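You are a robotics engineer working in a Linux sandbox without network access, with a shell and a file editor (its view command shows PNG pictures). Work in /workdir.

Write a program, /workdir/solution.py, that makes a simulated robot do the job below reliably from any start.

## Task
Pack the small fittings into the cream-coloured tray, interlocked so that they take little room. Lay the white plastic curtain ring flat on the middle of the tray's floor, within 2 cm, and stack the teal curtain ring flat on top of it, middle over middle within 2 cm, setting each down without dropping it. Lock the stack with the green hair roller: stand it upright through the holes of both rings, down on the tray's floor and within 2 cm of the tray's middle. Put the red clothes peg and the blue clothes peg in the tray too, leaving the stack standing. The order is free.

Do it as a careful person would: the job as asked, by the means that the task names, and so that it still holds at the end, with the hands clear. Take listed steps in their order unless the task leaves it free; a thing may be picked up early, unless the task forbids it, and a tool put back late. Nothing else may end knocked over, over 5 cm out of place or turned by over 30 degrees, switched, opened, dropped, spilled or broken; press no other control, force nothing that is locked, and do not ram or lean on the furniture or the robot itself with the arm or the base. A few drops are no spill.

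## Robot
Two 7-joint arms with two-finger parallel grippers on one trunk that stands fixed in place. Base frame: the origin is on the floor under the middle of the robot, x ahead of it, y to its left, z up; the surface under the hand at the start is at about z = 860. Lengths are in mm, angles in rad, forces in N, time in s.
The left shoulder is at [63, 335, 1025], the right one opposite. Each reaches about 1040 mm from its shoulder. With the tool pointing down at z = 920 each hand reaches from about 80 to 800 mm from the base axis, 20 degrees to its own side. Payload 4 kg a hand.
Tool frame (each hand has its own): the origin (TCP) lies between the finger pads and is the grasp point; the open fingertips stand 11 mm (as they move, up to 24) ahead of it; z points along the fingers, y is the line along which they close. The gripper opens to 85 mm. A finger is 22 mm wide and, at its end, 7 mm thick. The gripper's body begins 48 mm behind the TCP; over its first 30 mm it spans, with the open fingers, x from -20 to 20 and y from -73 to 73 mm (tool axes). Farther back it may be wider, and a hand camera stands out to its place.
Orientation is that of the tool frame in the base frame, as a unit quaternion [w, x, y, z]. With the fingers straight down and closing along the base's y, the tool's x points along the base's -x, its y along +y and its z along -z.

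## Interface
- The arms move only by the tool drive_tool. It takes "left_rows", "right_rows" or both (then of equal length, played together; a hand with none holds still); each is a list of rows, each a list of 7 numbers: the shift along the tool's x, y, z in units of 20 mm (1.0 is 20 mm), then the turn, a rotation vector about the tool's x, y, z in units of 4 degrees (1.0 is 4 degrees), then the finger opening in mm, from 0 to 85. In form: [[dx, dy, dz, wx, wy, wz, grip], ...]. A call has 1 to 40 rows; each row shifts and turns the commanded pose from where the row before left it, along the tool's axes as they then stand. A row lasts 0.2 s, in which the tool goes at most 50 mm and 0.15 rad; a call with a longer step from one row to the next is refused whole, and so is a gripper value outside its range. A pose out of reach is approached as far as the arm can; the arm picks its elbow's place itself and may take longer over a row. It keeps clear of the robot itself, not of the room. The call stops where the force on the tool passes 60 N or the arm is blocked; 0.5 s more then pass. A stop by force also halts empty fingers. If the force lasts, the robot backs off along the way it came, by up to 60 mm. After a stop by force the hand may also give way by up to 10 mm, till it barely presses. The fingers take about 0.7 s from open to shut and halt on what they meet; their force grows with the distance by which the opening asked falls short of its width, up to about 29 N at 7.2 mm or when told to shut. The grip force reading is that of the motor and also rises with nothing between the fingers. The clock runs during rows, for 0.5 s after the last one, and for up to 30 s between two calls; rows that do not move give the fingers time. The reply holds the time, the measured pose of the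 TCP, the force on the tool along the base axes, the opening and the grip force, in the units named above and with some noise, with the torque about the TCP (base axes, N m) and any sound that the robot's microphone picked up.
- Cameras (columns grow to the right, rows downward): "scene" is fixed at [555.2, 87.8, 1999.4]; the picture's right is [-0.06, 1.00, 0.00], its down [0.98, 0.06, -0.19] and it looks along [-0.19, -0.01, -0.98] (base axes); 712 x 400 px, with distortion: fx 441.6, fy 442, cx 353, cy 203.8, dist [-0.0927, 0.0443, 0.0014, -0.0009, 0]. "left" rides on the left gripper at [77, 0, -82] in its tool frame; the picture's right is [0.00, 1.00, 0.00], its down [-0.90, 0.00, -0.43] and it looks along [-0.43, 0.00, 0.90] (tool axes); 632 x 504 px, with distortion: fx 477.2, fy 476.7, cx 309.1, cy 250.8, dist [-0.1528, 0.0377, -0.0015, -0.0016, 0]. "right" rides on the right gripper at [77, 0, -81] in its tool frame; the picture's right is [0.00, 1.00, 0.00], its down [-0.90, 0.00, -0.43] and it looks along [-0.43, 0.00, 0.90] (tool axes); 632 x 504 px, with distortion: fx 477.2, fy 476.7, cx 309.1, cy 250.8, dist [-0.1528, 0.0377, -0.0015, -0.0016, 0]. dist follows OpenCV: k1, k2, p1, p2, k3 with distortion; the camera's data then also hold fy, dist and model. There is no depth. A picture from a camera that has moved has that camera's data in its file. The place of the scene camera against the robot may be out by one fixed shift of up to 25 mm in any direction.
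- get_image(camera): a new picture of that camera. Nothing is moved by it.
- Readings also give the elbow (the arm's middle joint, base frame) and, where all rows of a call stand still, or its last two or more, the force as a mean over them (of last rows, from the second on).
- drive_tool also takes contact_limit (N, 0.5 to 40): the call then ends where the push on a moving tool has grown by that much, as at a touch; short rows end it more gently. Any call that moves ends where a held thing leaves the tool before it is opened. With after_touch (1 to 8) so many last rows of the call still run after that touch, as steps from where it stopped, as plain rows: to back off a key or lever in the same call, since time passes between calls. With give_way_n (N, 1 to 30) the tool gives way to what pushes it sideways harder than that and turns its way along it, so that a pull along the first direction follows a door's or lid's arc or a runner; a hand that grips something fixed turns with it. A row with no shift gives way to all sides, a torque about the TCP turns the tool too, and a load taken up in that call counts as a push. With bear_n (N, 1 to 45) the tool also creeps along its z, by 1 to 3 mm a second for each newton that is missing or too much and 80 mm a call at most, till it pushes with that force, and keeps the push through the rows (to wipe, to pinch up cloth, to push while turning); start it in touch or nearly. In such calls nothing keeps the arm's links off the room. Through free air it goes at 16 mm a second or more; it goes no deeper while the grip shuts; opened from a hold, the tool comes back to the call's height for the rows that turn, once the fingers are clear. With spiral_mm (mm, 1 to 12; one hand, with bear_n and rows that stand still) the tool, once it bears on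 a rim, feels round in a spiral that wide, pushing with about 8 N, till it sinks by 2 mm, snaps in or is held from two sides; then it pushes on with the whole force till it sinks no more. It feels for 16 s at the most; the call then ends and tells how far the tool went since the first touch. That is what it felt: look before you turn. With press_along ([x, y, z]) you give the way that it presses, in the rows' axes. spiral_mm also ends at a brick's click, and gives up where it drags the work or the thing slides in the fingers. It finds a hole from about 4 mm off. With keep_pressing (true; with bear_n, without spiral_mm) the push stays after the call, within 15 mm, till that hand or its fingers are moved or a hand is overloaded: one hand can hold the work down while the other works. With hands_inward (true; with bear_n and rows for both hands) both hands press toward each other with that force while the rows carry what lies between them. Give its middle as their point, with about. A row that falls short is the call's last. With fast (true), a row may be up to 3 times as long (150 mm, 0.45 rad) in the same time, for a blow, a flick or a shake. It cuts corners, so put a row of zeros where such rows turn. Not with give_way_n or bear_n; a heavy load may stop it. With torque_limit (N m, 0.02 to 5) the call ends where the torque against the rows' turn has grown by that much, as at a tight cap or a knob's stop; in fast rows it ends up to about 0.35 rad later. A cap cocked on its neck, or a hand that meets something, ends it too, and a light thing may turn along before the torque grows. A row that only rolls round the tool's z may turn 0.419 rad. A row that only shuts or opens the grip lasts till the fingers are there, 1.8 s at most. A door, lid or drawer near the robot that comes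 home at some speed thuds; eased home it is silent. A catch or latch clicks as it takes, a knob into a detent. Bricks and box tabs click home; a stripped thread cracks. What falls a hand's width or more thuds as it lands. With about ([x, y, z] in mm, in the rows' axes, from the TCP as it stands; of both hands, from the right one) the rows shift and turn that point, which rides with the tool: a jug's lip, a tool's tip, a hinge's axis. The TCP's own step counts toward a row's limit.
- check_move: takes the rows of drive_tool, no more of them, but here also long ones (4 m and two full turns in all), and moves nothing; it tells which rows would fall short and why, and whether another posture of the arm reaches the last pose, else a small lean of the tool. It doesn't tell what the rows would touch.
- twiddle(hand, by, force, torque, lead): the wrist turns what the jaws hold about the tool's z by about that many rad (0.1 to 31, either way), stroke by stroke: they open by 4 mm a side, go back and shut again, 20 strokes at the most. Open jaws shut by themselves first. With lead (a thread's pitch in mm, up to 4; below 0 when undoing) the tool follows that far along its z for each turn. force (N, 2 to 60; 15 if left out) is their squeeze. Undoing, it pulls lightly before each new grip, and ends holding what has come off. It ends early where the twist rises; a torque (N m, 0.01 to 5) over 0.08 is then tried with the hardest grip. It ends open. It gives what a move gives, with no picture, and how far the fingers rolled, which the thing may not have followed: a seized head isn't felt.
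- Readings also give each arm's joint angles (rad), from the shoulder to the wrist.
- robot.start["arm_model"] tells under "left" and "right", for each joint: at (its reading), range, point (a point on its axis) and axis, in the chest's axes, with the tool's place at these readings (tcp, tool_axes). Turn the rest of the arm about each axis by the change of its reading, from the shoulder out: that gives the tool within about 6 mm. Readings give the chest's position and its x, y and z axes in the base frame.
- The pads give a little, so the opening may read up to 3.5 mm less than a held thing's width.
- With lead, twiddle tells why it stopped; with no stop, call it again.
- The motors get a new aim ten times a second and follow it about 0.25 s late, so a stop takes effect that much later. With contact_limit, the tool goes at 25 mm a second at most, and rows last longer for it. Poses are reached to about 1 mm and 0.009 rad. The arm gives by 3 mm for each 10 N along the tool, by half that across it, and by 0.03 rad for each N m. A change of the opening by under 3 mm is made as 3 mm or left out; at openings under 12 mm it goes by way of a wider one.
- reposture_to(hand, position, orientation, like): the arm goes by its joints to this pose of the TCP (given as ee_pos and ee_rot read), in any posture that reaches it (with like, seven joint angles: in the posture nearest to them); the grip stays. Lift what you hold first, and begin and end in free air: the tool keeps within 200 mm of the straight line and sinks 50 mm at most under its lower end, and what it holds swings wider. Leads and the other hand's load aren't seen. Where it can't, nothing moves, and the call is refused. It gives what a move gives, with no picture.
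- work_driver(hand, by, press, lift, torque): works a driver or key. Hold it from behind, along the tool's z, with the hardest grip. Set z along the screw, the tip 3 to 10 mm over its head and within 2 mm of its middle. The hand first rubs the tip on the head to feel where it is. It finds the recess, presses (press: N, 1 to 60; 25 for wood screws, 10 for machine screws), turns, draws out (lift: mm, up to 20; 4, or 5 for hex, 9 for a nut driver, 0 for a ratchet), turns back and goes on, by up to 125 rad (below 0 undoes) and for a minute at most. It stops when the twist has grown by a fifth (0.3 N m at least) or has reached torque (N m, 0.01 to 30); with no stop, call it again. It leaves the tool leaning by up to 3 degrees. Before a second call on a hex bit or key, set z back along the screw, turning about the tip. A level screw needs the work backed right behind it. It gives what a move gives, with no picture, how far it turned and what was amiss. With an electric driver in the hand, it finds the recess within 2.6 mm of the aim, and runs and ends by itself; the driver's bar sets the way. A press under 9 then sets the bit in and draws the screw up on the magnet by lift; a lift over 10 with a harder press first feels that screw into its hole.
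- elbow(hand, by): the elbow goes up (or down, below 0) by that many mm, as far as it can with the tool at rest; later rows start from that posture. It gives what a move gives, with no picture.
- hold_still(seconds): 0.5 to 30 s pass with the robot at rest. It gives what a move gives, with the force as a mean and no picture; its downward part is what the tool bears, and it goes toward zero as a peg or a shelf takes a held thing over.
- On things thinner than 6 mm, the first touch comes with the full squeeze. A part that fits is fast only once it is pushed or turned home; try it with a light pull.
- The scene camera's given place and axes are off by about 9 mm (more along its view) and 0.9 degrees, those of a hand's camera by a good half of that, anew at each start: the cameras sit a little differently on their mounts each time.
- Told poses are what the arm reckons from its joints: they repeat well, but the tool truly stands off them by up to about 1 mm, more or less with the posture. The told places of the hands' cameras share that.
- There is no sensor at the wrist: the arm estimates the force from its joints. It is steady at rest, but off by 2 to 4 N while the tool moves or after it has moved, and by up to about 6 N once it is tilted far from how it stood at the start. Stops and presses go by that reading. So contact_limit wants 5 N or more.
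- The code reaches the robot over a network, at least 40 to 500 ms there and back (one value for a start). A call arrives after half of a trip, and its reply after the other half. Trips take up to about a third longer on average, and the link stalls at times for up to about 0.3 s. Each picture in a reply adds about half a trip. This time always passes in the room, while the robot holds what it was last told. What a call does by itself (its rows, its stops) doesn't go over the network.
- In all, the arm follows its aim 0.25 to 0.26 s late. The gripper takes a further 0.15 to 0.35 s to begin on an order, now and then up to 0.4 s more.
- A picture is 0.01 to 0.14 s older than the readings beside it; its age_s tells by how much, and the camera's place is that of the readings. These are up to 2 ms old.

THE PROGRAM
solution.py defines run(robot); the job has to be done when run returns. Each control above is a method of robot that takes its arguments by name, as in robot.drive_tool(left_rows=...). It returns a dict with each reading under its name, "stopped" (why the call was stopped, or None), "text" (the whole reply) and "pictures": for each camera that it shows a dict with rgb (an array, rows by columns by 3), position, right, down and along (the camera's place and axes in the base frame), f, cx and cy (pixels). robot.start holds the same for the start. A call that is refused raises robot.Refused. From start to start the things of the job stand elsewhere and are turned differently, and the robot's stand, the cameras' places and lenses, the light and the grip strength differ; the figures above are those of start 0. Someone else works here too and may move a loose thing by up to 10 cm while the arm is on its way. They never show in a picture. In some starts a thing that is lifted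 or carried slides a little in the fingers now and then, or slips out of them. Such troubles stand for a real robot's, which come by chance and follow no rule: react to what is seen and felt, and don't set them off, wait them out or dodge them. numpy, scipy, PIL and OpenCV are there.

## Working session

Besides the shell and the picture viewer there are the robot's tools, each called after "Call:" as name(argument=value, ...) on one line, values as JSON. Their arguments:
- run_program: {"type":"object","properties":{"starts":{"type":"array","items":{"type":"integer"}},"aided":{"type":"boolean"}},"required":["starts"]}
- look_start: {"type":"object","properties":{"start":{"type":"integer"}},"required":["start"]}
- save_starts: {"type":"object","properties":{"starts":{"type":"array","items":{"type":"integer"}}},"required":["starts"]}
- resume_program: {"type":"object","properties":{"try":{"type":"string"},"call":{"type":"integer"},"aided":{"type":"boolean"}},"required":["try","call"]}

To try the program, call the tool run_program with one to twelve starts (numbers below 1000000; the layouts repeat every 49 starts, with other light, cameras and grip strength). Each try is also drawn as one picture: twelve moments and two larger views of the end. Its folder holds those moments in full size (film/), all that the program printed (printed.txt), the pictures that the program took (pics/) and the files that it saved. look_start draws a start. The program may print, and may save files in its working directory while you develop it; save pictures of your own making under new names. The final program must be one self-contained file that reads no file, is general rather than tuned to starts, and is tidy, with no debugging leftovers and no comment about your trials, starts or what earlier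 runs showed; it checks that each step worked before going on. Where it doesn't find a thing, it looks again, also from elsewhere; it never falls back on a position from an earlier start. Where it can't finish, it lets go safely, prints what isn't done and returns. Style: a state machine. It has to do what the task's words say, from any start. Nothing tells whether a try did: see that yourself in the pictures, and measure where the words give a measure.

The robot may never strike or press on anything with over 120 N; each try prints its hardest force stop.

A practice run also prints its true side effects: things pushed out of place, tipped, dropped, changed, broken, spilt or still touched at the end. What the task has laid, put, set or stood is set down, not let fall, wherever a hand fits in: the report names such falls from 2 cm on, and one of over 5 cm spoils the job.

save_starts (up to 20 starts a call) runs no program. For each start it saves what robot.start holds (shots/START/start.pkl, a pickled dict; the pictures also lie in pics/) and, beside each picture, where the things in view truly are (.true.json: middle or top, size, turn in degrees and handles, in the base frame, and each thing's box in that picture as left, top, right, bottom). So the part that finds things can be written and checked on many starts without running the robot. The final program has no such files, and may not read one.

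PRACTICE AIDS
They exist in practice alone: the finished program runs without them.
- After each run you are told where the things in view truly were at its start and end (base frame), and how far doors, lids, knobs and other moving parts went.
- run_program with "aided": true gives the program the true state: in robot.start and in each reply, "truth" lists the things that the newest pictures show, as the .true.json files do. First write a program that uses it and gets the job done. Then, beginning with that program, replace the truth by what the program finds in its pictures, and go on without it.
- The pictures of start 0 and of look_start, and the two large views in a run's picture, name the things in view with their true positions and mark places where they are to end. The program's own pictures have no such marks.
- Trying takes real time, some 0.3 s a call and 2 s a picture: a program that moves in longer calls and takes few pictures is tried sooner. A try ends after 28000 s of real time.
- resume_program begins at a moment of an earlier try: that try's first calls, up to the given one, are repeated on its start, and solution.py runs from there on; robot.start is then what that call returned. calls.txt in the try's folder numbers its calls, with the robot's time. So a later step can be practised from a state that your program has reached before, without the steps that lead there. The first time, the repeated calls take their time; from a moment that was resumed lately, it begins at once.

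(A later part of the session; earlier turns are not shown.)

```bash
cd /workdir; cat src/10_head* src/20_arm* src/30_view*
```

```text
"""Pack two curtain rings, a hair roller and two clothes pegs into a tray.

The pegs go to the two ends of the tray first, then the rings are stacked in its
middle and the roller is stood through them.  Everything is found with the hand
cameras.  The state machine (Packer, at the end) runs

    UNFOLD > SURVEY > CHECK > CHOOSE > INSPECT > GRASP > PLACE or INSERT > CHECK ...

till CHECK has seen all in place, and goes through RECOVER when a step fails.
Lengths are in mm and angles in degrees, in the robot's base frame.
"""
from copy import copy
from dataclasses import dataclass, replace
from enum import Enum, auto
from functools import cached_property
from itertools import combinations, product

import cv2
import numpy as np
from scipy import ndimage
from scipy.optimize import least_squares, minimize
from scipy.spatial import cKDTree
from scipy.spatial.transform import Rotation

TABLE = 860.0
UP = np.array([0.0, 0.0, 1.0])


class Trouble(Exception):
    """A step did not work out; the state machine looks again and starts it anew."""


def heading(angle):
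    """Level unit vector(s) at this angle from the base's x."""
    angle = np.radians(angle)
    return np.stack([np.cos(angle), np.sin(angle), np.zeros_like(angle)], axis=-1)


def bearing(vector):
    return float(np.degrees(np.arctan2(vector[1], vector[0])))


def wrap(angle, period=360.0):
    return (angle + period / 2) % period - period / 2


def gap(a, b):
    """Level distance between two points."""
    return float(np.hypot(a[0] - b[0], a[1] - b[1]))


def at_height(point, z):
    return np.array([point[0], point[1], z], float)


def unit(vectors):
    return vectors / np.linalg.norm(vectors, axis=-1, keepdims=True)


def turn(yaw, pitch=0.0, roll=0.0):
    return Rotation.from_euler("ZYX", [yaw, pitch, roll], degrees=True).as_matrix()


# ---------------------------------------------------------------- moving the arms

TOOL_DOWN = np.diag([-1.0, 1.0, -1.0])
UPPER_ARM, FOREARM, WRIST_TO_TCP = 421.0, 314.0, 310.0
TWIST_MARGIN = 25.0           # kept from the last joint's ends
ROW_TURN = 8.0                # the most that one row turns
TOUCH = 6.0                   # N
OPEN = 85.0


@dataclass(frozen=True)
class Pose:
    """A tool pose: at zero angles it points down with its camera looking along x."""
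    at: np.ndarray
    yaw: float
    pitch: float = 0.0
    roll: float = 0.0

    @cached_property
    def axes(self):
        return turn(self.yaw, self.pitch, self.roll) @ TOOL_DOWN

    @staticmethod
    def of(at, axes):
        angles = Rotation.from_matrix(axes @ TOOL_DOWN).as_euler("ZYX", degrees=True)
        return Pose(np.array(at, float), *map(float, angles))

    def shifted(self, by):
        return replace(self, at=self.at + by)

    def raised_to(self, z):
        return replace(self, at=at_height(self.at, z))


def tip_lead(opening):
    """How far the fingertips, which swing on a linkage, stand ahead of the TCP."""
    link = 57.15
    return 24.3 - link + np.sqrt(link ** 2 - (opening / 2 - 5.1) ** 2)


class Arm:
    """One arm with its gripper; keeps track of the pose that it was last told."""

    def __init__(self, robot, side):
        self.robot, self.side = robot, side
        self.reading = robot.start
        model = robot.start["arm_model"][side]
        self.shoulder = np.add(robot.start["chest position"], model["point"][1])
        self.twist_sign = -np.sign(np.dot(model["axis"][6], model["tool_axes"][2]))
        self.swing_sign = np.sign(model["axis"][0][2])
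        self.joint_ends = np.array(model["range"])[:, 1]
        self.model = (np.array(model["at"]), np.add(robot.start["chest position"], model["point"] + [model["tcp"]]),
                      unit(np.array(model["axis"] + model["tool_axes"], float)))
        self.aim = self.pose
        self.grip = OPEN

    @property
    def pose(self):
        w, x, y, z = self.reading[self.side + "_ee_rot"]
        return Pose.of(self.reading[self.side + "_ee_pos"], Rotation.from_quat([x, y, z, w]).as_matrix())

    @property
    def width(self):
        return self.reading[self.side + "_width"]

    @property
    def joints(self):
        return np.array(self.reading[self.side + "_joint angles"])

    def twist(self, pose):
        """The hand's yaw against the arm's direction; the last joint ends at 0 and 360."""
        return (pose.yaw - bearing(pose.at - self.shoulder)) % 360

    def reaches(self, pose):
        """Whether the arm takes this pose elbow up, with its joints off their ends."""
        x, _, z = pose.axes.T
        line = pose.at - WRIST_TO_TCP * z - self.shoulder
        length = np.linalg.norm(line)
        if not 265 < length < UPPER_ARM + FOREARM - 15:
            return False
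        along = (UPPER_ARM ** 2 - FOREARM ** 2 + length ** 2) / (2 * length)
        across = unit(np.cross(np.cross(line, UP), line))
        forearm = unit(line * (1 - along / length) - across * np.sqrt(UPPER_ARM ** 2 - along ** 2))
        end_stop = unit(z * (forearm @ z) - forearm)
        return (0.3 < np.arccos(forearm @ z) < 1.95
                and x @ end_stop < np.cos(np.radians(TWIST_MARGIN))
                and TWIST_MARGIN <= self.twist(pose) <= 360 - TWIST_MARGIN)

    def chain(self, joints):
        """Points on the joints' axes with the TCP last, and those axes with the tool's three last."""
        rest, points, axes = map(np.copy, self.model)
        for j, angle in enumerate(joints - rest):
            spin = cv2.Rodrigues(axes[j] * angle)[0].T
            points[j + 1:] = points[j] + (points[j + 1:] - points[j]) @ spin
            axes[j + 1:] = axes[j + 1:] @ spin
        return points, axes

    def course(self, joints, poses, locked=()):
        """The postures in which the arm takes these poses; it moves its joints as little as it can."""
        postures = []
        for pose in poses:
            points, axes = self.chain(joints)
            rates = np.c_[np.cross(axes[:7], points[7] - points[:7]), axes[:7]]
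            rates[list(locked)] = 0
            error = np.r_[pose.at - points[7], Rotation.from_matrix(pose.axes @ axes[7:]).as_rotvec()]
            joints = joints + error @ np.linalg.pinv(rates)
            postures.append(joints)
        return np.array(postures)

    def path(self, start, goal, step, twist=None):
        """Poses along a straight line, turning the way that the last joint allows."""
        first = self.twist(start) if twist is None else twist
        last = self.twist(goal)
        if abs(wrap(goal.yaw - start.yaw)) < 1 and gap(start.at, goal.at) < 1:
            last = first + wrap(last - first)
        count = max(1, int(np.ceil(np.linalg.norm(goal.at - start.at) / step)))
        while True:
            poses = [start]
            for s in np.arange(1, count + 1) / count:
                at = start.at + s * (goal.at - start.at)
                poses.append(Pose(at, bearing(at - self.shoulder) + first + s * (last - first),
                                  start.pitch + s * (goal.pitch - start.pitch),
                                  start.roll + s * (goal.roll - start.roll)))
            turns = np.diff([(p.yaw, p.pitch, p.roll) for p in poses], axis=0)
            if abs(last - first) / count < 30 and np.abs(wrap(turns)).sum(axis=1).max() < ROW_TURN:
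                return poses[1:]
            count += 1

    def way_to(self, goal, step=40.0):
        """The path from where the hand is, given how far its last joint is wound."""
        joint = 180 + self.twist_sign * np.degrees(self.joints[6])
        return self.path(self.aim, goal, step, joint + wrap(self.twist(self.aim) - joint))

    def go(self, goal, step=40.0, grip=None, touch=None):
        """Move straight to a pose.  With touch (N), return whether a touch ended the move."""
        if grip is not None:
            self.grip = float(grip)
        poses = self.way_to(goal, step)
        return any(self.follow(poses[first:first + 40], touch) for first in range(0, len(poses), 40))

    def follow(self, poses, touch):
        """Drive through poses in one call and check the arrival; returns whether a touch ended it."""
        start, rows = self.aim, []
        for before, after in zip([start] + poses, poses):
            shift = before.axes.T @ (after.at - before.at) / 20
            spin = Rotation.from_matrix(before.axes.T @ after.axes).as_rotvec(degrees=True) / 4
            rows.append([*shift.tolist(), *spin.tolist(), self.grip])
        self.drive(rows, **({"contact_limit": touch} if touch else {}))
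        here, goal, stopped = self.pose, poses[-1], self.reading["stopped"]
        if stopped and touch and "as much as was asked" in stopped:
            line = unit(goal.at - start.at)
            self.aim = replace(goal, at=start.at + line * ((here.at - start.at) @ line))
            return True
        slant = Rotation.from_matrix(here.axes @ goal.axes.T).as_rotvec(degrees=True)
        if stopped or np.linalg.norm(here.at - goal.at) > 5 or np.linalg.norm(slant) > 3:
            self.aim = here
            raise Trouble(stopped or f"the {self.side} arm fell short of its aim")
        # Over long moves the readings correct what drift there is in the told pose.
        trust = 0.3 if np.linalg.norm(goal.at - start.at) > 25 and not touch else 0.0
        self.aim = Pose.of(goal.at + trust * (here.at - goal.at),
                           Rotation.from_rotvec(trust * slant, degrees=True).as_matrix() @ goal.axes)
        return False

    def drive(self, rows, **options):
        try:
            self.reading = self.robot.drive_tool(**{self.side + "_rows": rows}, **options)
        except self.robot.Refused as refusal:
            raise Trouble(f"a move was refused: {refusal}") from refusal

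    def swivelled(self, angle):
        """The posture with the tool where it is and the third joint, which swings the elbow, at this angle."""
        joints = self.joints
        joints[[0, 2, 4]] = self.swing_sign * np.radians(bearing(self.aim.at - self.shoulder)) + angle, angle, 0.0
        joints[6] = self.twist_sign * np.radians(self.twist(self.aim) - 180)
        return self.course(joints, [self.aim] * 6, locked=[2])[-1]

    def take_posture(self, joints):
        """Swing the elbow over; the tool strays a little meanwhile, so this needs free air."""
        try:
            if abs(self.joints[2]) > 1.0:
                self.reading = self.robot.elbow(hand=self.side, by=80)
            self.reading = self.robot.reposture_to(
                hand=self.side, position=self.aim.at.tolist(), like=joints.tolist(),
                orientation=Rotation.from_matrix(self.aim.axes).as_quat()[[3, 0, 1, 2]].tolist())
        except self.robot.Refused:
            return

    def rest(self):
        """Let the joints creep to a standstill, so that the readings hold for the next picture."""
        self.reading = self.robot.hold_still(seconds=1.5)

        self.grip = float(opening)
        self.drive([[0.0] * 6 + [self.grip]] * 2)
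        return self.width


# ---------------------------------------------------------------- the hand cameras

class View:
    """A hand camera's picture, with the camera's place and the part that the fingers leave free."""

    def __init__(self, picture, tool, opening, mount, table_colour):
        self.rgb = np.asarray(picture["rgb"], np.float32) + 8
        self.table_colour = table_colour
        self.focal = np.array([picture["f"], picture.get("fy", picture["f"])])
        self.middle = np.array([picture["cx"], picture["cy"]])
        self.dist = np.array(picture.get("dist", np.zeros(5)), float)
        self.told_at = np.array(picture["position"], float)
        self.told_axes = Rotation.from_matrix(
            np.array([picture["right"], picture["down"], picture["along"]]).T).as_matrix()
        self.tool, self.opening = tool, opening
        self.remount(mount)

    def remount(self, mount):
        """Correct the told place by a shift (mm) and a turn (degrees) in the camera's axes."""
        self.at = self.told_at + self.told_axes @ mount[:3]
        self.axes = self.told_axes @ Rotation.from_rotvec(mount[3:], degrees=True).as_matrix()

    def seen_from(self, origin, axes):
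        """The same view in the frame of a thing."""
        view = copy(self)
        view.at, view.axes = (self.at - origin) @ axes, axes.T @ self.axes
        view.tool = Pose.of((self.tool.at - origin) @ axes, axes.T @ self.tool.axes)
        return view

    def pixels(self, points):
        local = (points - self.at) @ self.axes
        depth = np.maximum(local[..., 2], 1.0)
        x, y = np.clip(local[..., 0] / depth, -1.2, 1.2), np.clip(local[..., 1] / depth, -1.2, 1.2)
        k1, k2, p1, p2, k3 = self.dist
        r = x * x + y * y
        bulge = 1 + r * (k1 + r * (k2 + r * k3))
        return self.middle + self.focal * np.stack([x * bulge + 2 * p1 * x * y + p2 * (r + 2 * x * x),
                                                    y * bulge + 2 * p2 * x * y + p1 * (r + 2 * y * y)], -1)

    def shows(self, points, pixels=None):
        """Whether the points lie in the picture and not behind the fingers."""
        pixels = self.pixels(points) if pixels is None else pixels
        inside = ((pixels > 2) & (pixels < np.array(self.rgb.shape[1::-1]) - 3)).all(-1)
        camera = (self.at - self.tool.at) @ self.tool.axes
        ray = (points - self.at) @ self.tool.axes
        at_tips = camera + ray * ((tip_lead(self.opening) + 3 - camera[2]) / np.maximum(ray[..., 2:], 1e-6))
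        return inside & ((at_tips[..., 0] > 13) | (np.abs(at_tips[..., 1]) < self.opening / 2 - 2))

    def colours(self, points):
        """The colours toward a 2-d array of points, as multiples of the table's, and where they are valid."""
        pixels = self.pixels(points)
        rgb = cv2.remap(self.rgb, pixels.astype(np.float32), None, cv2.INTER_LINEAR,
                        borderMode=cv2.BORDER_REPLICATE)
        return rgb / self.table_colour, self.shows(points, pixels)

    def onto(self, points, z):
        """Where the sight lines through the points meet a height."""
        ray = points - self.at
        return self.at + ray * ((z - self.at[2]) / ray[..., 2])[..., None]

    def spot(self, z=TABLE):
        """The middle of what the picture shows at a height."""
        return self.onto(self.at + self.axes @ [0.0, -0.18, 1.0], z)


class Sheet:
    """A level square grid onto which pictures are laid; rows go along x, columns along y."""

    def __init__(self, middle, half, step):
        self.step, self.count = step, 2 * int(half / step) + 1
        self.corner = np.array(middle[:2], float) - step * (self.count // 2)

    def points(self, z):
        return self.point(np.moveaxis(np.indices((self.count, self.count)), 0, -1), z)

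    def point(self, cells, z):
        level = self.corner + self.step * np.asarray(cells, float)
        return np.concatenate([level, np.full(level.shape[:-1] + (1,), z)], -1)

    def cells(self, points):
        return (points[..., :2] - self.corner) / self.step


def blur(image, sigma):
    return cv2.GaussianBlur(image, (0, 0), sigma)


def grain(rgb, fine=0.8, coarse=4.0):
    """The fine pattern of a surface, freed from light and shade."""
    light = np.log(rgb.mean(-1))
    return np.clip(blur(light, fine) - blur(light, coarse), -0.05, 0.05)


def peak(scores):
    """The place of a score map's top, finer than a cell, or None where it is on the border."""
    cell = np.array(np.unravel_index(np.argmax(scores), scores.shape))
    if (cell == 0).any() or (cell == np.array(scores.shape) - 1).any():
        return None
    around = scores[cell[0] - 1:cell[0] + 2, cell[1] - 1:cell[1] + 2]
    return cell + [(a - c) / (2 * (a - 2 * b + c) - 1e-9) for a, b, c in (around[:, 1], around[1])]


def matching_spots(first, second, slack, patch=18):
    """Pairs of table points at which two views show the same bit of the table's grain."""
    sheet = Sheet((first.spot() + second.spot()) / 2, 260, 1.0)
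    (one, seen_one), (two, seen_two) = (v.colours(sheet.points(TABLE)) for v in (first, second))
    one, two = grain(one), grain(two)
    wide = patch + slack
    both = ndimage.minimum_filter(seen_one, 2 * patch + 1, mode="constant") & \
        ndimage.minimum_filter(seen_two, 2 * wide + 1, mode="constant")
    pairs = []
    for i, j in np.argwhere(both[::24, ::24]) * 24:
        if min(i, j) < wide or max(i, j) >= sheet.count - wide:
            continue
        scores = cv2.matchTemplate(two[i - wide:i + wide + 1, j - wide:j + wide + 1],
                                   one[i - patch:i + patch + 1, j - patch:j + patch + 1], cv2.TM_CCOEFF_NORMED)
        top = peak(scores)
        if top is not None and scores.max() > 0.45:
            pairs.append(sheet.point([(i, j), top - slack + (i, j)], TABLE))
    return np.reshape(pairs, (-1, 2, 3))


def find_mount(views):
    """How a camera truly sits on its hand: so that all its views agree on the table's grain.

    Each view may also sway a little by itself, as the arm does.  Returns None unless the result is borne out."""
    spreads = np.r_[[6.0] * 3, [0.6] * 3, [0.6, 0.6] * len(views)]
    unknown = np.zeros(len(spreads))

    def misses(trial, sights):
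        for view in views:
            view.remount(trial[:6])
        sway = trial[6:].reshape(-1, 2)
        met = [[views[k].onto(views[k].at + rays @ views[k].axes.T, TABLE)[:, :2] + sway[k] for k, rays in sight]
               for sight in sights]
        return np.concatenate([a - b for a, b in met]) * (views[0].told_at[2] - TABLE) / (views[0].at[2] - TABLE)

    for slack, scales in ((22, (12.0, 4.0, 1.5, 0.6)), (5, (0.6, 0.3, 0.3))):
        sights = []
        for both in combinations(range(len(views)), 2):
            pairs = matching_spots(*(views[k] for k in both), slack)
            sights.append([(k, (pairs[:, n] - views[k].at) @ views[k].axes) for n, k in enumerate(both)])
        for scale in scales:
            weights = 5 / np.hypot(1, np.linalg.norm(misses(unknown, sights), axis=1, keepdims=True) / scale)
            unknown = least_squares(lambda trial: np.r_[(weights * misses(trial, sights)).ravel(), trial / spreads],
                                    unknown, x_scale=spreads, max_nfev=10).x
        agreeing = (np.linalg.norm(misses(unknown, sights), axis=1) < 0.6).sum()
    debug("mount", unknown, agreeing)
    return unknown[:6] if agreeing >= 60 and np.abs(unknown / spreads).max() < 5 else None


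def find_table_colour(views):
    """The colour that most of the table has in a camera's pictures."""
    seen = []
    for view in views:
        rgb, valid = view.colours(Sheet(view.spot(), 130, 4.0).points(TABLE))
        seen.append(rgb[valid] * view.table_colour)
    logs = np.log(np.concatenate(seen))
    light = logs.mean(-1, keepdims=True)
    return np.exp(np.median(logs - light, axis=0) + np.median(light)).astype(np.float32)
```

```bash
cd /workdir; cat src/50_scene* src/60_hand*
```

```text
# ---------------------------------------------------------------- what is known of the table

TABLE_FRONT = 180.0           # nothing lies nearer to the robot than this
TABLE_BACK = 500.0            # tall things stand only beyond this
NEAREST_WALL = -590.0         # the y to reckon with till the wall on the right has been seen
CABINET = (85.0, 112.0)       # the most x of the cabinet on that wall, and its depth
TAPERED = 0.97                # a peg's least score when it shows its taper


def hand_blocks(opening):
    """The hand as blocks in the tool's frame: least x, most x, half width along y, front z, back z."""
    tip, half = tip_lead(opening), opening / 2
    return np.array([[-11, 11, half + 7.5, tip, tip - 7],                   # fingertips
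                     [-12, 12, half + 14, tip - 7, tip - 42],               # fingers
                     [-20, 20, half + 30, tip - 43, tip - 58],              # knuckles
                     [-20, 20, min(max(half + 40, 60), 73), tip - 58, -78],
                     [-46, 46, 73, -78, -230],                              # body and wrist
                     [40, 115, 65, -60, -135],                              # camera
                     [-85, 85, 85, -250, -360]])                            # last arm joint


def is_long(thing):
    return thing.name in PEGS or (thing.name == ROLLER and thing.fallen)


def skin(thing):
    """Points on the top of a thing."""
    if thing.name == "tray":
        edge = np.linspace(-1, 1, 50)
        square = np.concatenate([np.c_[edge, np.full(50, side)] for side in (-1, 1)])
        level = np.concatenate([np.r_[square, square[:, ::-1]] * (TRAY_HALF + wall) for wall in (-3, 3)])
        return at_height(thing.at, TRAY_RIM) + level @ heading(np.array([thing.yaw, thing.yaw + 90]))
    if is_long(thing):
        length, tail, nose = long_shape(thing.name)
        level = [(along * length, side * np.interp(along, (-0.5, 0.5), (tail, nose)))
                 for along, side in product(np.linspace(-0.5, 0.5, 17), (-1, 0, 1))]
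        top = thing.at + UP * (12 if thing.name == ROLLER else PEG_HEIGHT / 2)
        return top + np.array(level) @ heading(np.array([thing.yaw, thing.yaw + 90]))
    radius, height = (14, ROLLER_HEIGHT) if thing.name == ROLLER else (27, RING_HEIGHT)
    return thing.at + UP * height / 2 + np.concatenate([r * heading(ANGLES[::6]) for r in (radius, radius / 2)])


def thinned(points, cell=3.0):
    return points[np.unique(np.rint(points / cell).astype(int), axis=0, return_index=True)[1]]


class Scene:
    """The tray, the fittings, the wall and the clutter, as last seen."""

    def __init__(self):
        self.tray, self.things = None, {}
        self.wall, self.wall_seen = NEAREST_WALL, False
        self.missing = set(TINTS)           # never seen, or no longer where last seen
        self.dropped = set()                # these may lie any way up
        self.refuted = []                   # sightings that a closer look or a grip did not bear out
        self.clutter, self.bare = np.empty((0, 3)), np.empty((0, 3))

    def note(self, thing):
        self.things[thing.name] = thing
        self.missing.discard(thing.name)

    def in_tray(self, points, inset=0.0):
        return (np.abs((points - self.tray.at) @ turn(self.tray.yaw))[..., :2] < TRAY_HALF - inset).all(-1)

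    def ground(self, point):
        return TRAY_FLOOR if self.tray and self.in_tray(point) else TABLE

    def sightings(self, views, name, middle=None, half=330):
        """Where the views show the named thing, the best borne out first."""
        least = TAPERED if name in PEGS and (middle is None or name not in self.dropped) else 0.0
        found = [thing for view in views
                 for thing in spot(view, name, view.spot() if middle is None else middle, half,
                                   TABLE if middle is None else self.ground(middle))
                 if thing.at[0] > TABLE_FRONT and thing.score > least]

        def doubt(thing):
            refuted = sum(other.name == name and gap(thing.at, other.at) < 25 for other in self.refuted)
            support = sum(other.score for other in found if gap(thing.at, other.at) < 10)
            stayed = name not in self.missing and gap(thing.at, self.things[name].at) < 10
            return refuted, thing.fallen, not stayed, -thing.score - 0.2 * min(support, 3 * thing.score)

        return sorted(found, key=doubt)

    def identify(self, views, name, middle):
        """The named thing as measured in views taken a little apart; None if they don't show it."""
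        found, known = self.sightings(views, name, middle, 170), self.things.get(name)
        for thing in found[:6]:
            if known and known.exact and not is_long(thing) and gap(thing.at, known.at) < 10:
                thing = replace(known, at=at_height(thing.at, known.at[2]), fallen=False)
            if not is_long(thing) and (exact := measure(views, thing)):
                return exact
            same = [other for other in found if gap(thing.at, other.at) < 6]
            mean = replace(thing, at=np.mean([other.at for other in same], axis=0))
            if len(same) > 1 and name == ROLLER and thing.fallen and known:
                top = known.yaw if known.fallen else bearing(mean.at - known.at)
                return replace(mean, yaw=top + wrap(mean.yaw - top, 180))
            if len(same) > 1 and is_long(thing):
                return mean
            if len(same) > 1 and name in RINGS and self.in_tray(thing.at, 20):
                return replace(mean, fallen=True)
        return None

    def covered(self, name):
        """Whether something that is packed later lies over the place where this thing was."""
        tops = [skin(self.things[other]) for other in ORDER[ORDER.index(name) + 1:] if other not in self.missing]
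        return any(cKDTree(top[:, :2]).query(skin(self.things[name])[:, :2])[0].min() < 6 for top in tops)

    def unknown(self, points):
        """Those of the points that are no part of the tray, of a fitting, of the wall or of the robot."""
        points = points[(points[:, 0] > TABLE_FRONT) & (points[:, 1] > self.wall + 30)]
        known = np.concatenate([skin(self.tray), *(skin(thing) for name, thing in self.things.items()
                                                   if name not in self.missing)])
        distance, nearest = cKDTree(known[:, :2]).query(points[:, :2])
        return points[((distance > 15) | (points[:, 2] > known[nearest, 2] + 30)) & ~self.in_tray(points, -8)]

    def map_clutter(self, views, middle):
        """Renew what is known of the other things round a point; what rises out of sight counts as tall."""
        raised, bare = relief(views, Sheet(middle, 175, 1.0))
        wide, _ = relief(views, Sheet(middle, 340, 2.0))
        cut_off = ~np.all([view.shows(wide + UP * 20) for view in views], axis=0)
        tall = self.unknown(wide[(wide[:, 2] > TABLE + np.where(cut_off, 42, 100)) & (wide[:, 0] > TABLE_BACK)])
        raised = self.unknown(raised[(raised[:, 2] < TABLE + 70) | (raised[:, 0] > TABLE_BACK)])
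        raised = np.r_[raised, tall, tall * [1, 1, 0] + UP * (TABLE + 105)]
        renewed = np.all([view.shows(self.clutter) for view in views], axis=0) & \
            (np.abs(views[0].onto(self.clutter, TABLE) - middle)[:, :2] < 160).all(1)
        self.clutter = thinned(np.r_[self.clutter[~renewed], raised])
        self.bare = thinned(np.r_[self.bare, bare * [1, 1, 0]], 10.0)

    def obstacles(self, but=()):
        """Points in all that stands on the table."""
        tops = np.concatenate([self.clutter, skin(self.tray),
                               *(skin(thing) for name, thing in self.things.items() if name not in but)])
        tall = tops[tops[:, 2] > TABLE + 100]
        points = np.concatenate([tops - UP * z for z in range(0, 90, 15)] + [tall + UP * z for z in (40, 80, 120)])
        return thinned(points[points[:, 2] > TABLE])

    def free_spots(self, shoulder, but):
        """Places in easy reach that were seen bare all round, those with most room first."""
        grid = np.array(list(product(range(320, 500, 40), range(-440, 520, 40), [TABLE])))
        bare = cKDTree(self.bare[:, :2]).query_ball_point(grid[:, :2], 50, return_length=True)
        room = cKDTree(self.obstacles(but)[:, :2]).query(grid[:, :2])[0]
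        stretch = np.abs(np.linalg.norm((grid - shoulder)[:, :2], axis=1) - 435)
        free = (bare > 55) & (room > 60) & (stretch < 80) & ~self.in_tray(grid) & (grid[:, 1] > self.wall + 200)
        return grid[free][np.argsort((0.3 * stretch - np.minimum(room, 170))[free])[:12]]

    def room(self, pose, opening, obstacles):
        """The least distance from the hand to the obstacles, the wall and its cabinet."""
        x0, x1, half, front, back = hand_blocks(opening).T[..., None]
        local = (obstacles - pose.at) @ pose.axes
        x, y, z = local[(np.abs(local[:, :2]) < 140).all(1) & (local[:, 2] < 50)].T
        outside = np.array([np.maximum(x0 - x, x - x1), np.abs(y) - half, np.maximum(z - front, back - z)])
        distance = np.linalg.norm(np.maximum(outside, 0), axis=0) + np.minimum(outside.max(0), 0)
        a, b, c = pose.axes[1]
        rightmost = pose.at[1] + (np.minimum(a * x0, a * x1) - abs(b) * half + np.minimum(c * front, c * back)).min()
        wrist = pose.at - WRIST_TO_TCP * pose.axes[:, 2]
        return min(distance.min(initial=np.inf), rightmost - self.wall, self.from_cabinet(wrist) - 105)

    def from_cabinet(self, points):
        """How far points are from the cabinet that hangs on the wall beside the robot."""
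        return np.linalg.norm(np.maximum(points[..., :2] - CABINET - (0, self.wall), 0), axis=-1)

    def forearm_room(self, elbows, wrists):
        """How far forearms may yet go toward the wall and its cabinet."""
        return np.min([elbows[:, 1] - self.wall - 135] +
                      [self.from_cabinet(elbows + part * (wrists - elbows)) - girth
                       for part, girth in ((0.0, 131), (0.3, 85), (0.55, 70), (0.8, 70))], axis=0)


# ---------------------------------------------------------------- hands and grasps

CRUISE = TABLE + 260          # an empty hand clears everything on the table at this height
CARRY = TABLE + 90            # a carried thing's underside clears all low things at this height
STEREO_BASE = 30.0
CAMERA = np.array([77.0, 0.0, -82.0])   # in the tool's frame
LEANS = [(0, 0)] + [(sign * pitch, 0) for pitch in (10, 20, 28) for sign in (1, -1)]
SIDE_LEANS = [(0, sign * roll) for roll in (7, 14) for sign in (1, -1)]
SLANT = 55.0                  # the lean at which a lying roller is taken to be stood up


@dataclass(frozen=True)
class Grasp:
    """A tool pose at a thing, the opening for it and the room that it leaves."""
    thing: Thing
    pose: Pose
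    opening: float
    room: float = 0.0

    @property
    def hover(self):
        return self.pose.shifted(UP * max(CARRY - underside(self.thing), 40))

    def moved(self, at, yaw):
        """The same grasp with the thing standing elsewhere."""
        spin = yaw - self.thing.yaw
        pose = replace(self.pose, at=at + turn(spin) @ (self.pose.at - self.thing.at), yaw=self.pose.yaw + spin)
        return replace(self, thing=replace(self.thing, at=at, yaw=yaw), pose=pose)

    def stood_up(self):
        """The same grasp with a lying roller swung onto its foot, which the fingers point to."""
        pose = replace(self.pose, pitch=self.pose.pitch - 90)
        middle = at_height(self.thing.at, underside(self.thing) + ROLLER_HEIGHT / 2)
        pose = replace(pose, at=middle + pose.axes @ self.pose.axes.T @ (self.pose.at - self.thing.at))
        return replace(self, thing=replace(self.thing, at=middle, fallen=False), pose=pose)


@dataclass(frozen=True)
class Grip:
    """How a kind of thing is held."""
    height: float           # of the thing
    width: float            # between the pads
    widths: tuple           # the least and the most that a good grip reads
    openings: tuple         # on the way down, the best first
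    tips: float = 2.0       # height of the fingertips over its underside
    aheads: tuple = (0,)    # places from its middle along its heading


def grip_of(thing):
    if thing.name in PEGS:
        return Grip(PEG_HEIGHT, 12.5, (8.0, 16.0), (30, 23), aheads=(13,))
    if thing.name in RINGS:
        return Grip(RING_HEIGHT, 54.0, (43.0, 56.0), (72, 64)) if thing.fallen else \
            Grip(RING_HEIGHT, 46.8, (44.0, 47.9), (64, 56))
    return Grip(24.2, 28.0, (23.5, 30.0), (46, 38), 2.5, (0, 11, -11, 21, -21)) if thing.fallen else \
        Grip(ROLLER_HEIGHT, 24.2, (22.0, 24.9), (42, 35), 40.0)


def underside(thing):
    return thing.at[2] - grip_of(thing).height / 2


def grasp_at(thing, yaw, lean, opening, ahead=0.0):
    """The grasp with this heading and lean whose lowest finger corner is at the proper height."""
    grip, pose = grip_of(thing), Pose(thing.at, yaw, *lean)
    x, y, z = pose.axes.T
    tips = underside(thing) + grip.tips + 11 * abs(x[2]) + (opening / 2 + 7) * abs(y[2])
    middle = at_height(thing.at + ahead * heading(thing.yaw), underside(thing) + (grip.tips + grip.height) / 2)
    return Grasp(thing, replace(pose, at=middle + z * ((tips - middle[2]) / z[2] - tip_lead(grip.width))), opening)


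class Hand(Arm):
    """An arm with its camera, which finds its way about the scene."""

    def __init__(self, robot, side, scene):
        super().__init__(robot, side)
        self.scene = scene
        self.outward = 1 if side == "left" else -1
        self.mount, self.table_colour = np.zeros(6), np.ones(3, np.float32)
        self.calibrated = False
        self.eye = None                     # a view in the tool's frame, to tell what a pose would show

    def look(self):
        picture = self.robot.get_image(camera=self.side)["pictures"][self.side]
        return View(picture, self.pose, self.width, self.mount, self.table_colour)

    def calibrate(self, views):
        """Learn the camera's seat and the table's colour from overlapping views."""
        mount = find_mount(views)
        self.calibrated = mount is not None
        self.mount = mount if self.calibrated else np.zeros(6)
        self.table_colour = find_table_colour(views)
        for view in views:
            view.remount(self.mount)
            view.table_colour = self.table_colour
        self.eye = views[0].seen_from(views[0].tool.at, views[0].tool.axes)

    def post(self, x, y, yaw):
        """A pose at cruising height, given as for the left hand and mirrored for the right."""
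        return Pose(np.array([x, y * self.outward, CRUISE]), yaw * self.outward)

    def unfold(self):
        """Leave the starting posture, whose elbow may lie near the wall, by way of the table's middle."""
        at = self.post(430, 100, 0).at if self.side == "right" else self.post(340, 330, 0).at
        twist = 180 + 135 * np.sign(self.twist_sign * self.joints[6])
        self.go(Pose(at, bearing(at - self.shoulder) + twist), grip=OPEN)

    def inside(self, pose, z):
        """A pose near this one at which the hand can turn freely, off the wall and the table's back."""
        line = at_height(pose.at - self.shoulder, 0)
        at = at_height(self.shoulder + unit(line) * np.clip(np.linalg.norm(line), 300, 470 if z < CRUISE else 560), z)
        at[:2] = np.clip(at[:2], (220, self.scene.wall + 150), (TABLE_BACK if z < CRUISE else np.inf, np.inf))
        swing = wrap(bearing(at - self.shoulder) - bearing(line))
        twist = np.clip(self.twist(pose) - swing, TWIST_MARGIN, 360 - TWIST_MARGIN)
        lean = (pose.pitch, pose.roll) if z < CRUISE else (0.0, 0.0)
        return Pose(at, bearing(at - self.shoulder) + twist, *lean)

    def clear_way(self, start, goal, opening, obstacles, least=8.0):
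        return all(self.reaches(pose) and self.scene.room(pose, opening, obstacles) > least
                   for pose in self.path(start, goal, 30.0))

    def elbow_course(self, joints, poses):
        """On the way from a posture: the forearm's room at each pose, and how awkward the way is for the arm."""
        postures = self.course(joints, poses)
        points = np.array([self.chain(posture)[0] for posture in postures])
        room = self.scene.forearm_room(points[:, 3], points[:, 5])
        past_end = (np.abs(postures) - self.joint_ends + 0.1).max()
        swivel = np.abs(postures[:, 2])
        return room, 0.1 * max(-room.min(), 0) + 10 * max(past_end, 0) + 0.5 * swivel.max() + swivel[-1]

    def roam(self, goal, step=40.0):
        """Go a long way through free air, first setting the elbow, which drifts aside as the hand turns."""
        for _ in range(3):
            poses = self.way_to(goal, 20.0)
            room, awkward = self.elbow_course(self.joints, poses)
            if awkward > 0.5 or room.min() < 0:
                best = min((self.swivelled(angle) for angle in (0, 0.3, -0.3, 0.6, -0.6, 0.9, -0.9)),
                           key=lambda posture: self.elbow_course(posture, poses)[1])
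                if self.elbow_course(best, poses)[1] < awkward - 0.3:
                    self.take_posture(best)
                    room, awkward = self.elbow_course(self.joints, poses)
            debug("elbow", room.min(), awkward)
            if room.min() > -8:
                break
            self.go(poses[np.argmax(room < -8)], step)
        self.go(goal, step)

    def travel(self, goal):
        """Bring the empty hand somewhere, over everything on the table."""
        if self.aim.at[2] < CARRY:
            self.go(self.aim.raised_to(CARRY + 15))
        self.go(self.inside(self.aim, CRUISE), grip=OPEN)
        self.roam(self.inside(goal, CRUISE))
        self.roam(goal)

    def shift(self, goal):
        """Bring the empty hand to a pose nearby, directly if the way is clear."""
        if gap(self.aim.at, goal.at) < 130 and self.elbow_course(self.joints, self.way_to(goal))[1] < 1.0 and \
                self.clear_way(self.aim, goal, OPEN, self.scene.obstacles()):
            self.go(goal, grip=OPEN)
        else:
            self.travel(goal)

    def carry(self, goal):
        """Bring a held thing somewhere low over the table's front, where nothing tall stands."""
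        z = max(self.aim.at[2], goal.at[2])
        self.go(self.inside(self.aim, z), 30.0)
        self.roam(self.inside(goal, z), 30.0)
        self.roam(goal, 30.0)

    def park(self):
        rest = self.post(260, 420, 180)
        if np.linalg.norm(self.aim.at - rest.at) > 10:
            self.travel(rest)

    def scan(self, point, variant=0):
        """Three views of a point and of what stands round it; later variants look from other sides."""
        wanted, weight = ((60 + 120 * variant) % 360, 0.6) if variant else (self.twist(self.aim), 0.15)
        round_about = np.concatenate([at_height(point, z) + 120 * heading(ANGLES[::8]) for z in (TABLE, TABLE + 70)])
        options = []
        for twist, back, pitch in product((35, 60, 90, 135, 180, 225, 270, 300, 325), range(50, 230, 30), (0, -20)):
            yaw = bearing(point - self.shoulder) + twist
            first = Pose(at_height(point, CRUISE) - back * heading(yaw), yaw, pitch)
            poses = [first.shifted(STEREO_BASE * way) for way in (0, heading(yaw + 90), -heading(yaw))]
            if all(self.reaches(p) and self.scene.room(p, OPEN, np.empty((0, 3))) > 25 for p in poses):
                seen = np.all([self.eye.shows((round_about - p.at) @ p.axes) for p in poses], axis=0).mean()
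                options.append((0.5 * back - pitch - 200 * seen + weight * abs(twist - wanted), poses))
        if not options:
            raise Trouble(f"the {self.side} hand can't get a view of the place")
        poses = min(options, key=lambda option: option[0])[1]
        self.travel(poses[0])
        views = [self.look()]
        for pose in poses[1:]:
            self.go(pose)
            views.append(self.look())
        return views

    def feel_down(self, goal, step):
        """Go down to a pose; returns whether something bore the hand up before it got there.

        The force is only an estimate, so a touch counts once it comes twice at one height."""
        last = np.inf
        while self.go(goal, step=step, touch=TOUCH):
            if last - self.aim.at[2] < 1.5:
                return True
            last, step = self.aim.at[2], min(step, 1.5)
        return False

    def settle(self, goal, within=0.45):
        """Bring the hand very near a level place, though its joints stick and jump."""
        self.go(goal)
        for _ in range(2):
            error = at_height(goal.at - self.pose.at, 0)
            if np.linalg.norm(error) < within:
                break
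            self.go(self.aim.shifted(error))
```

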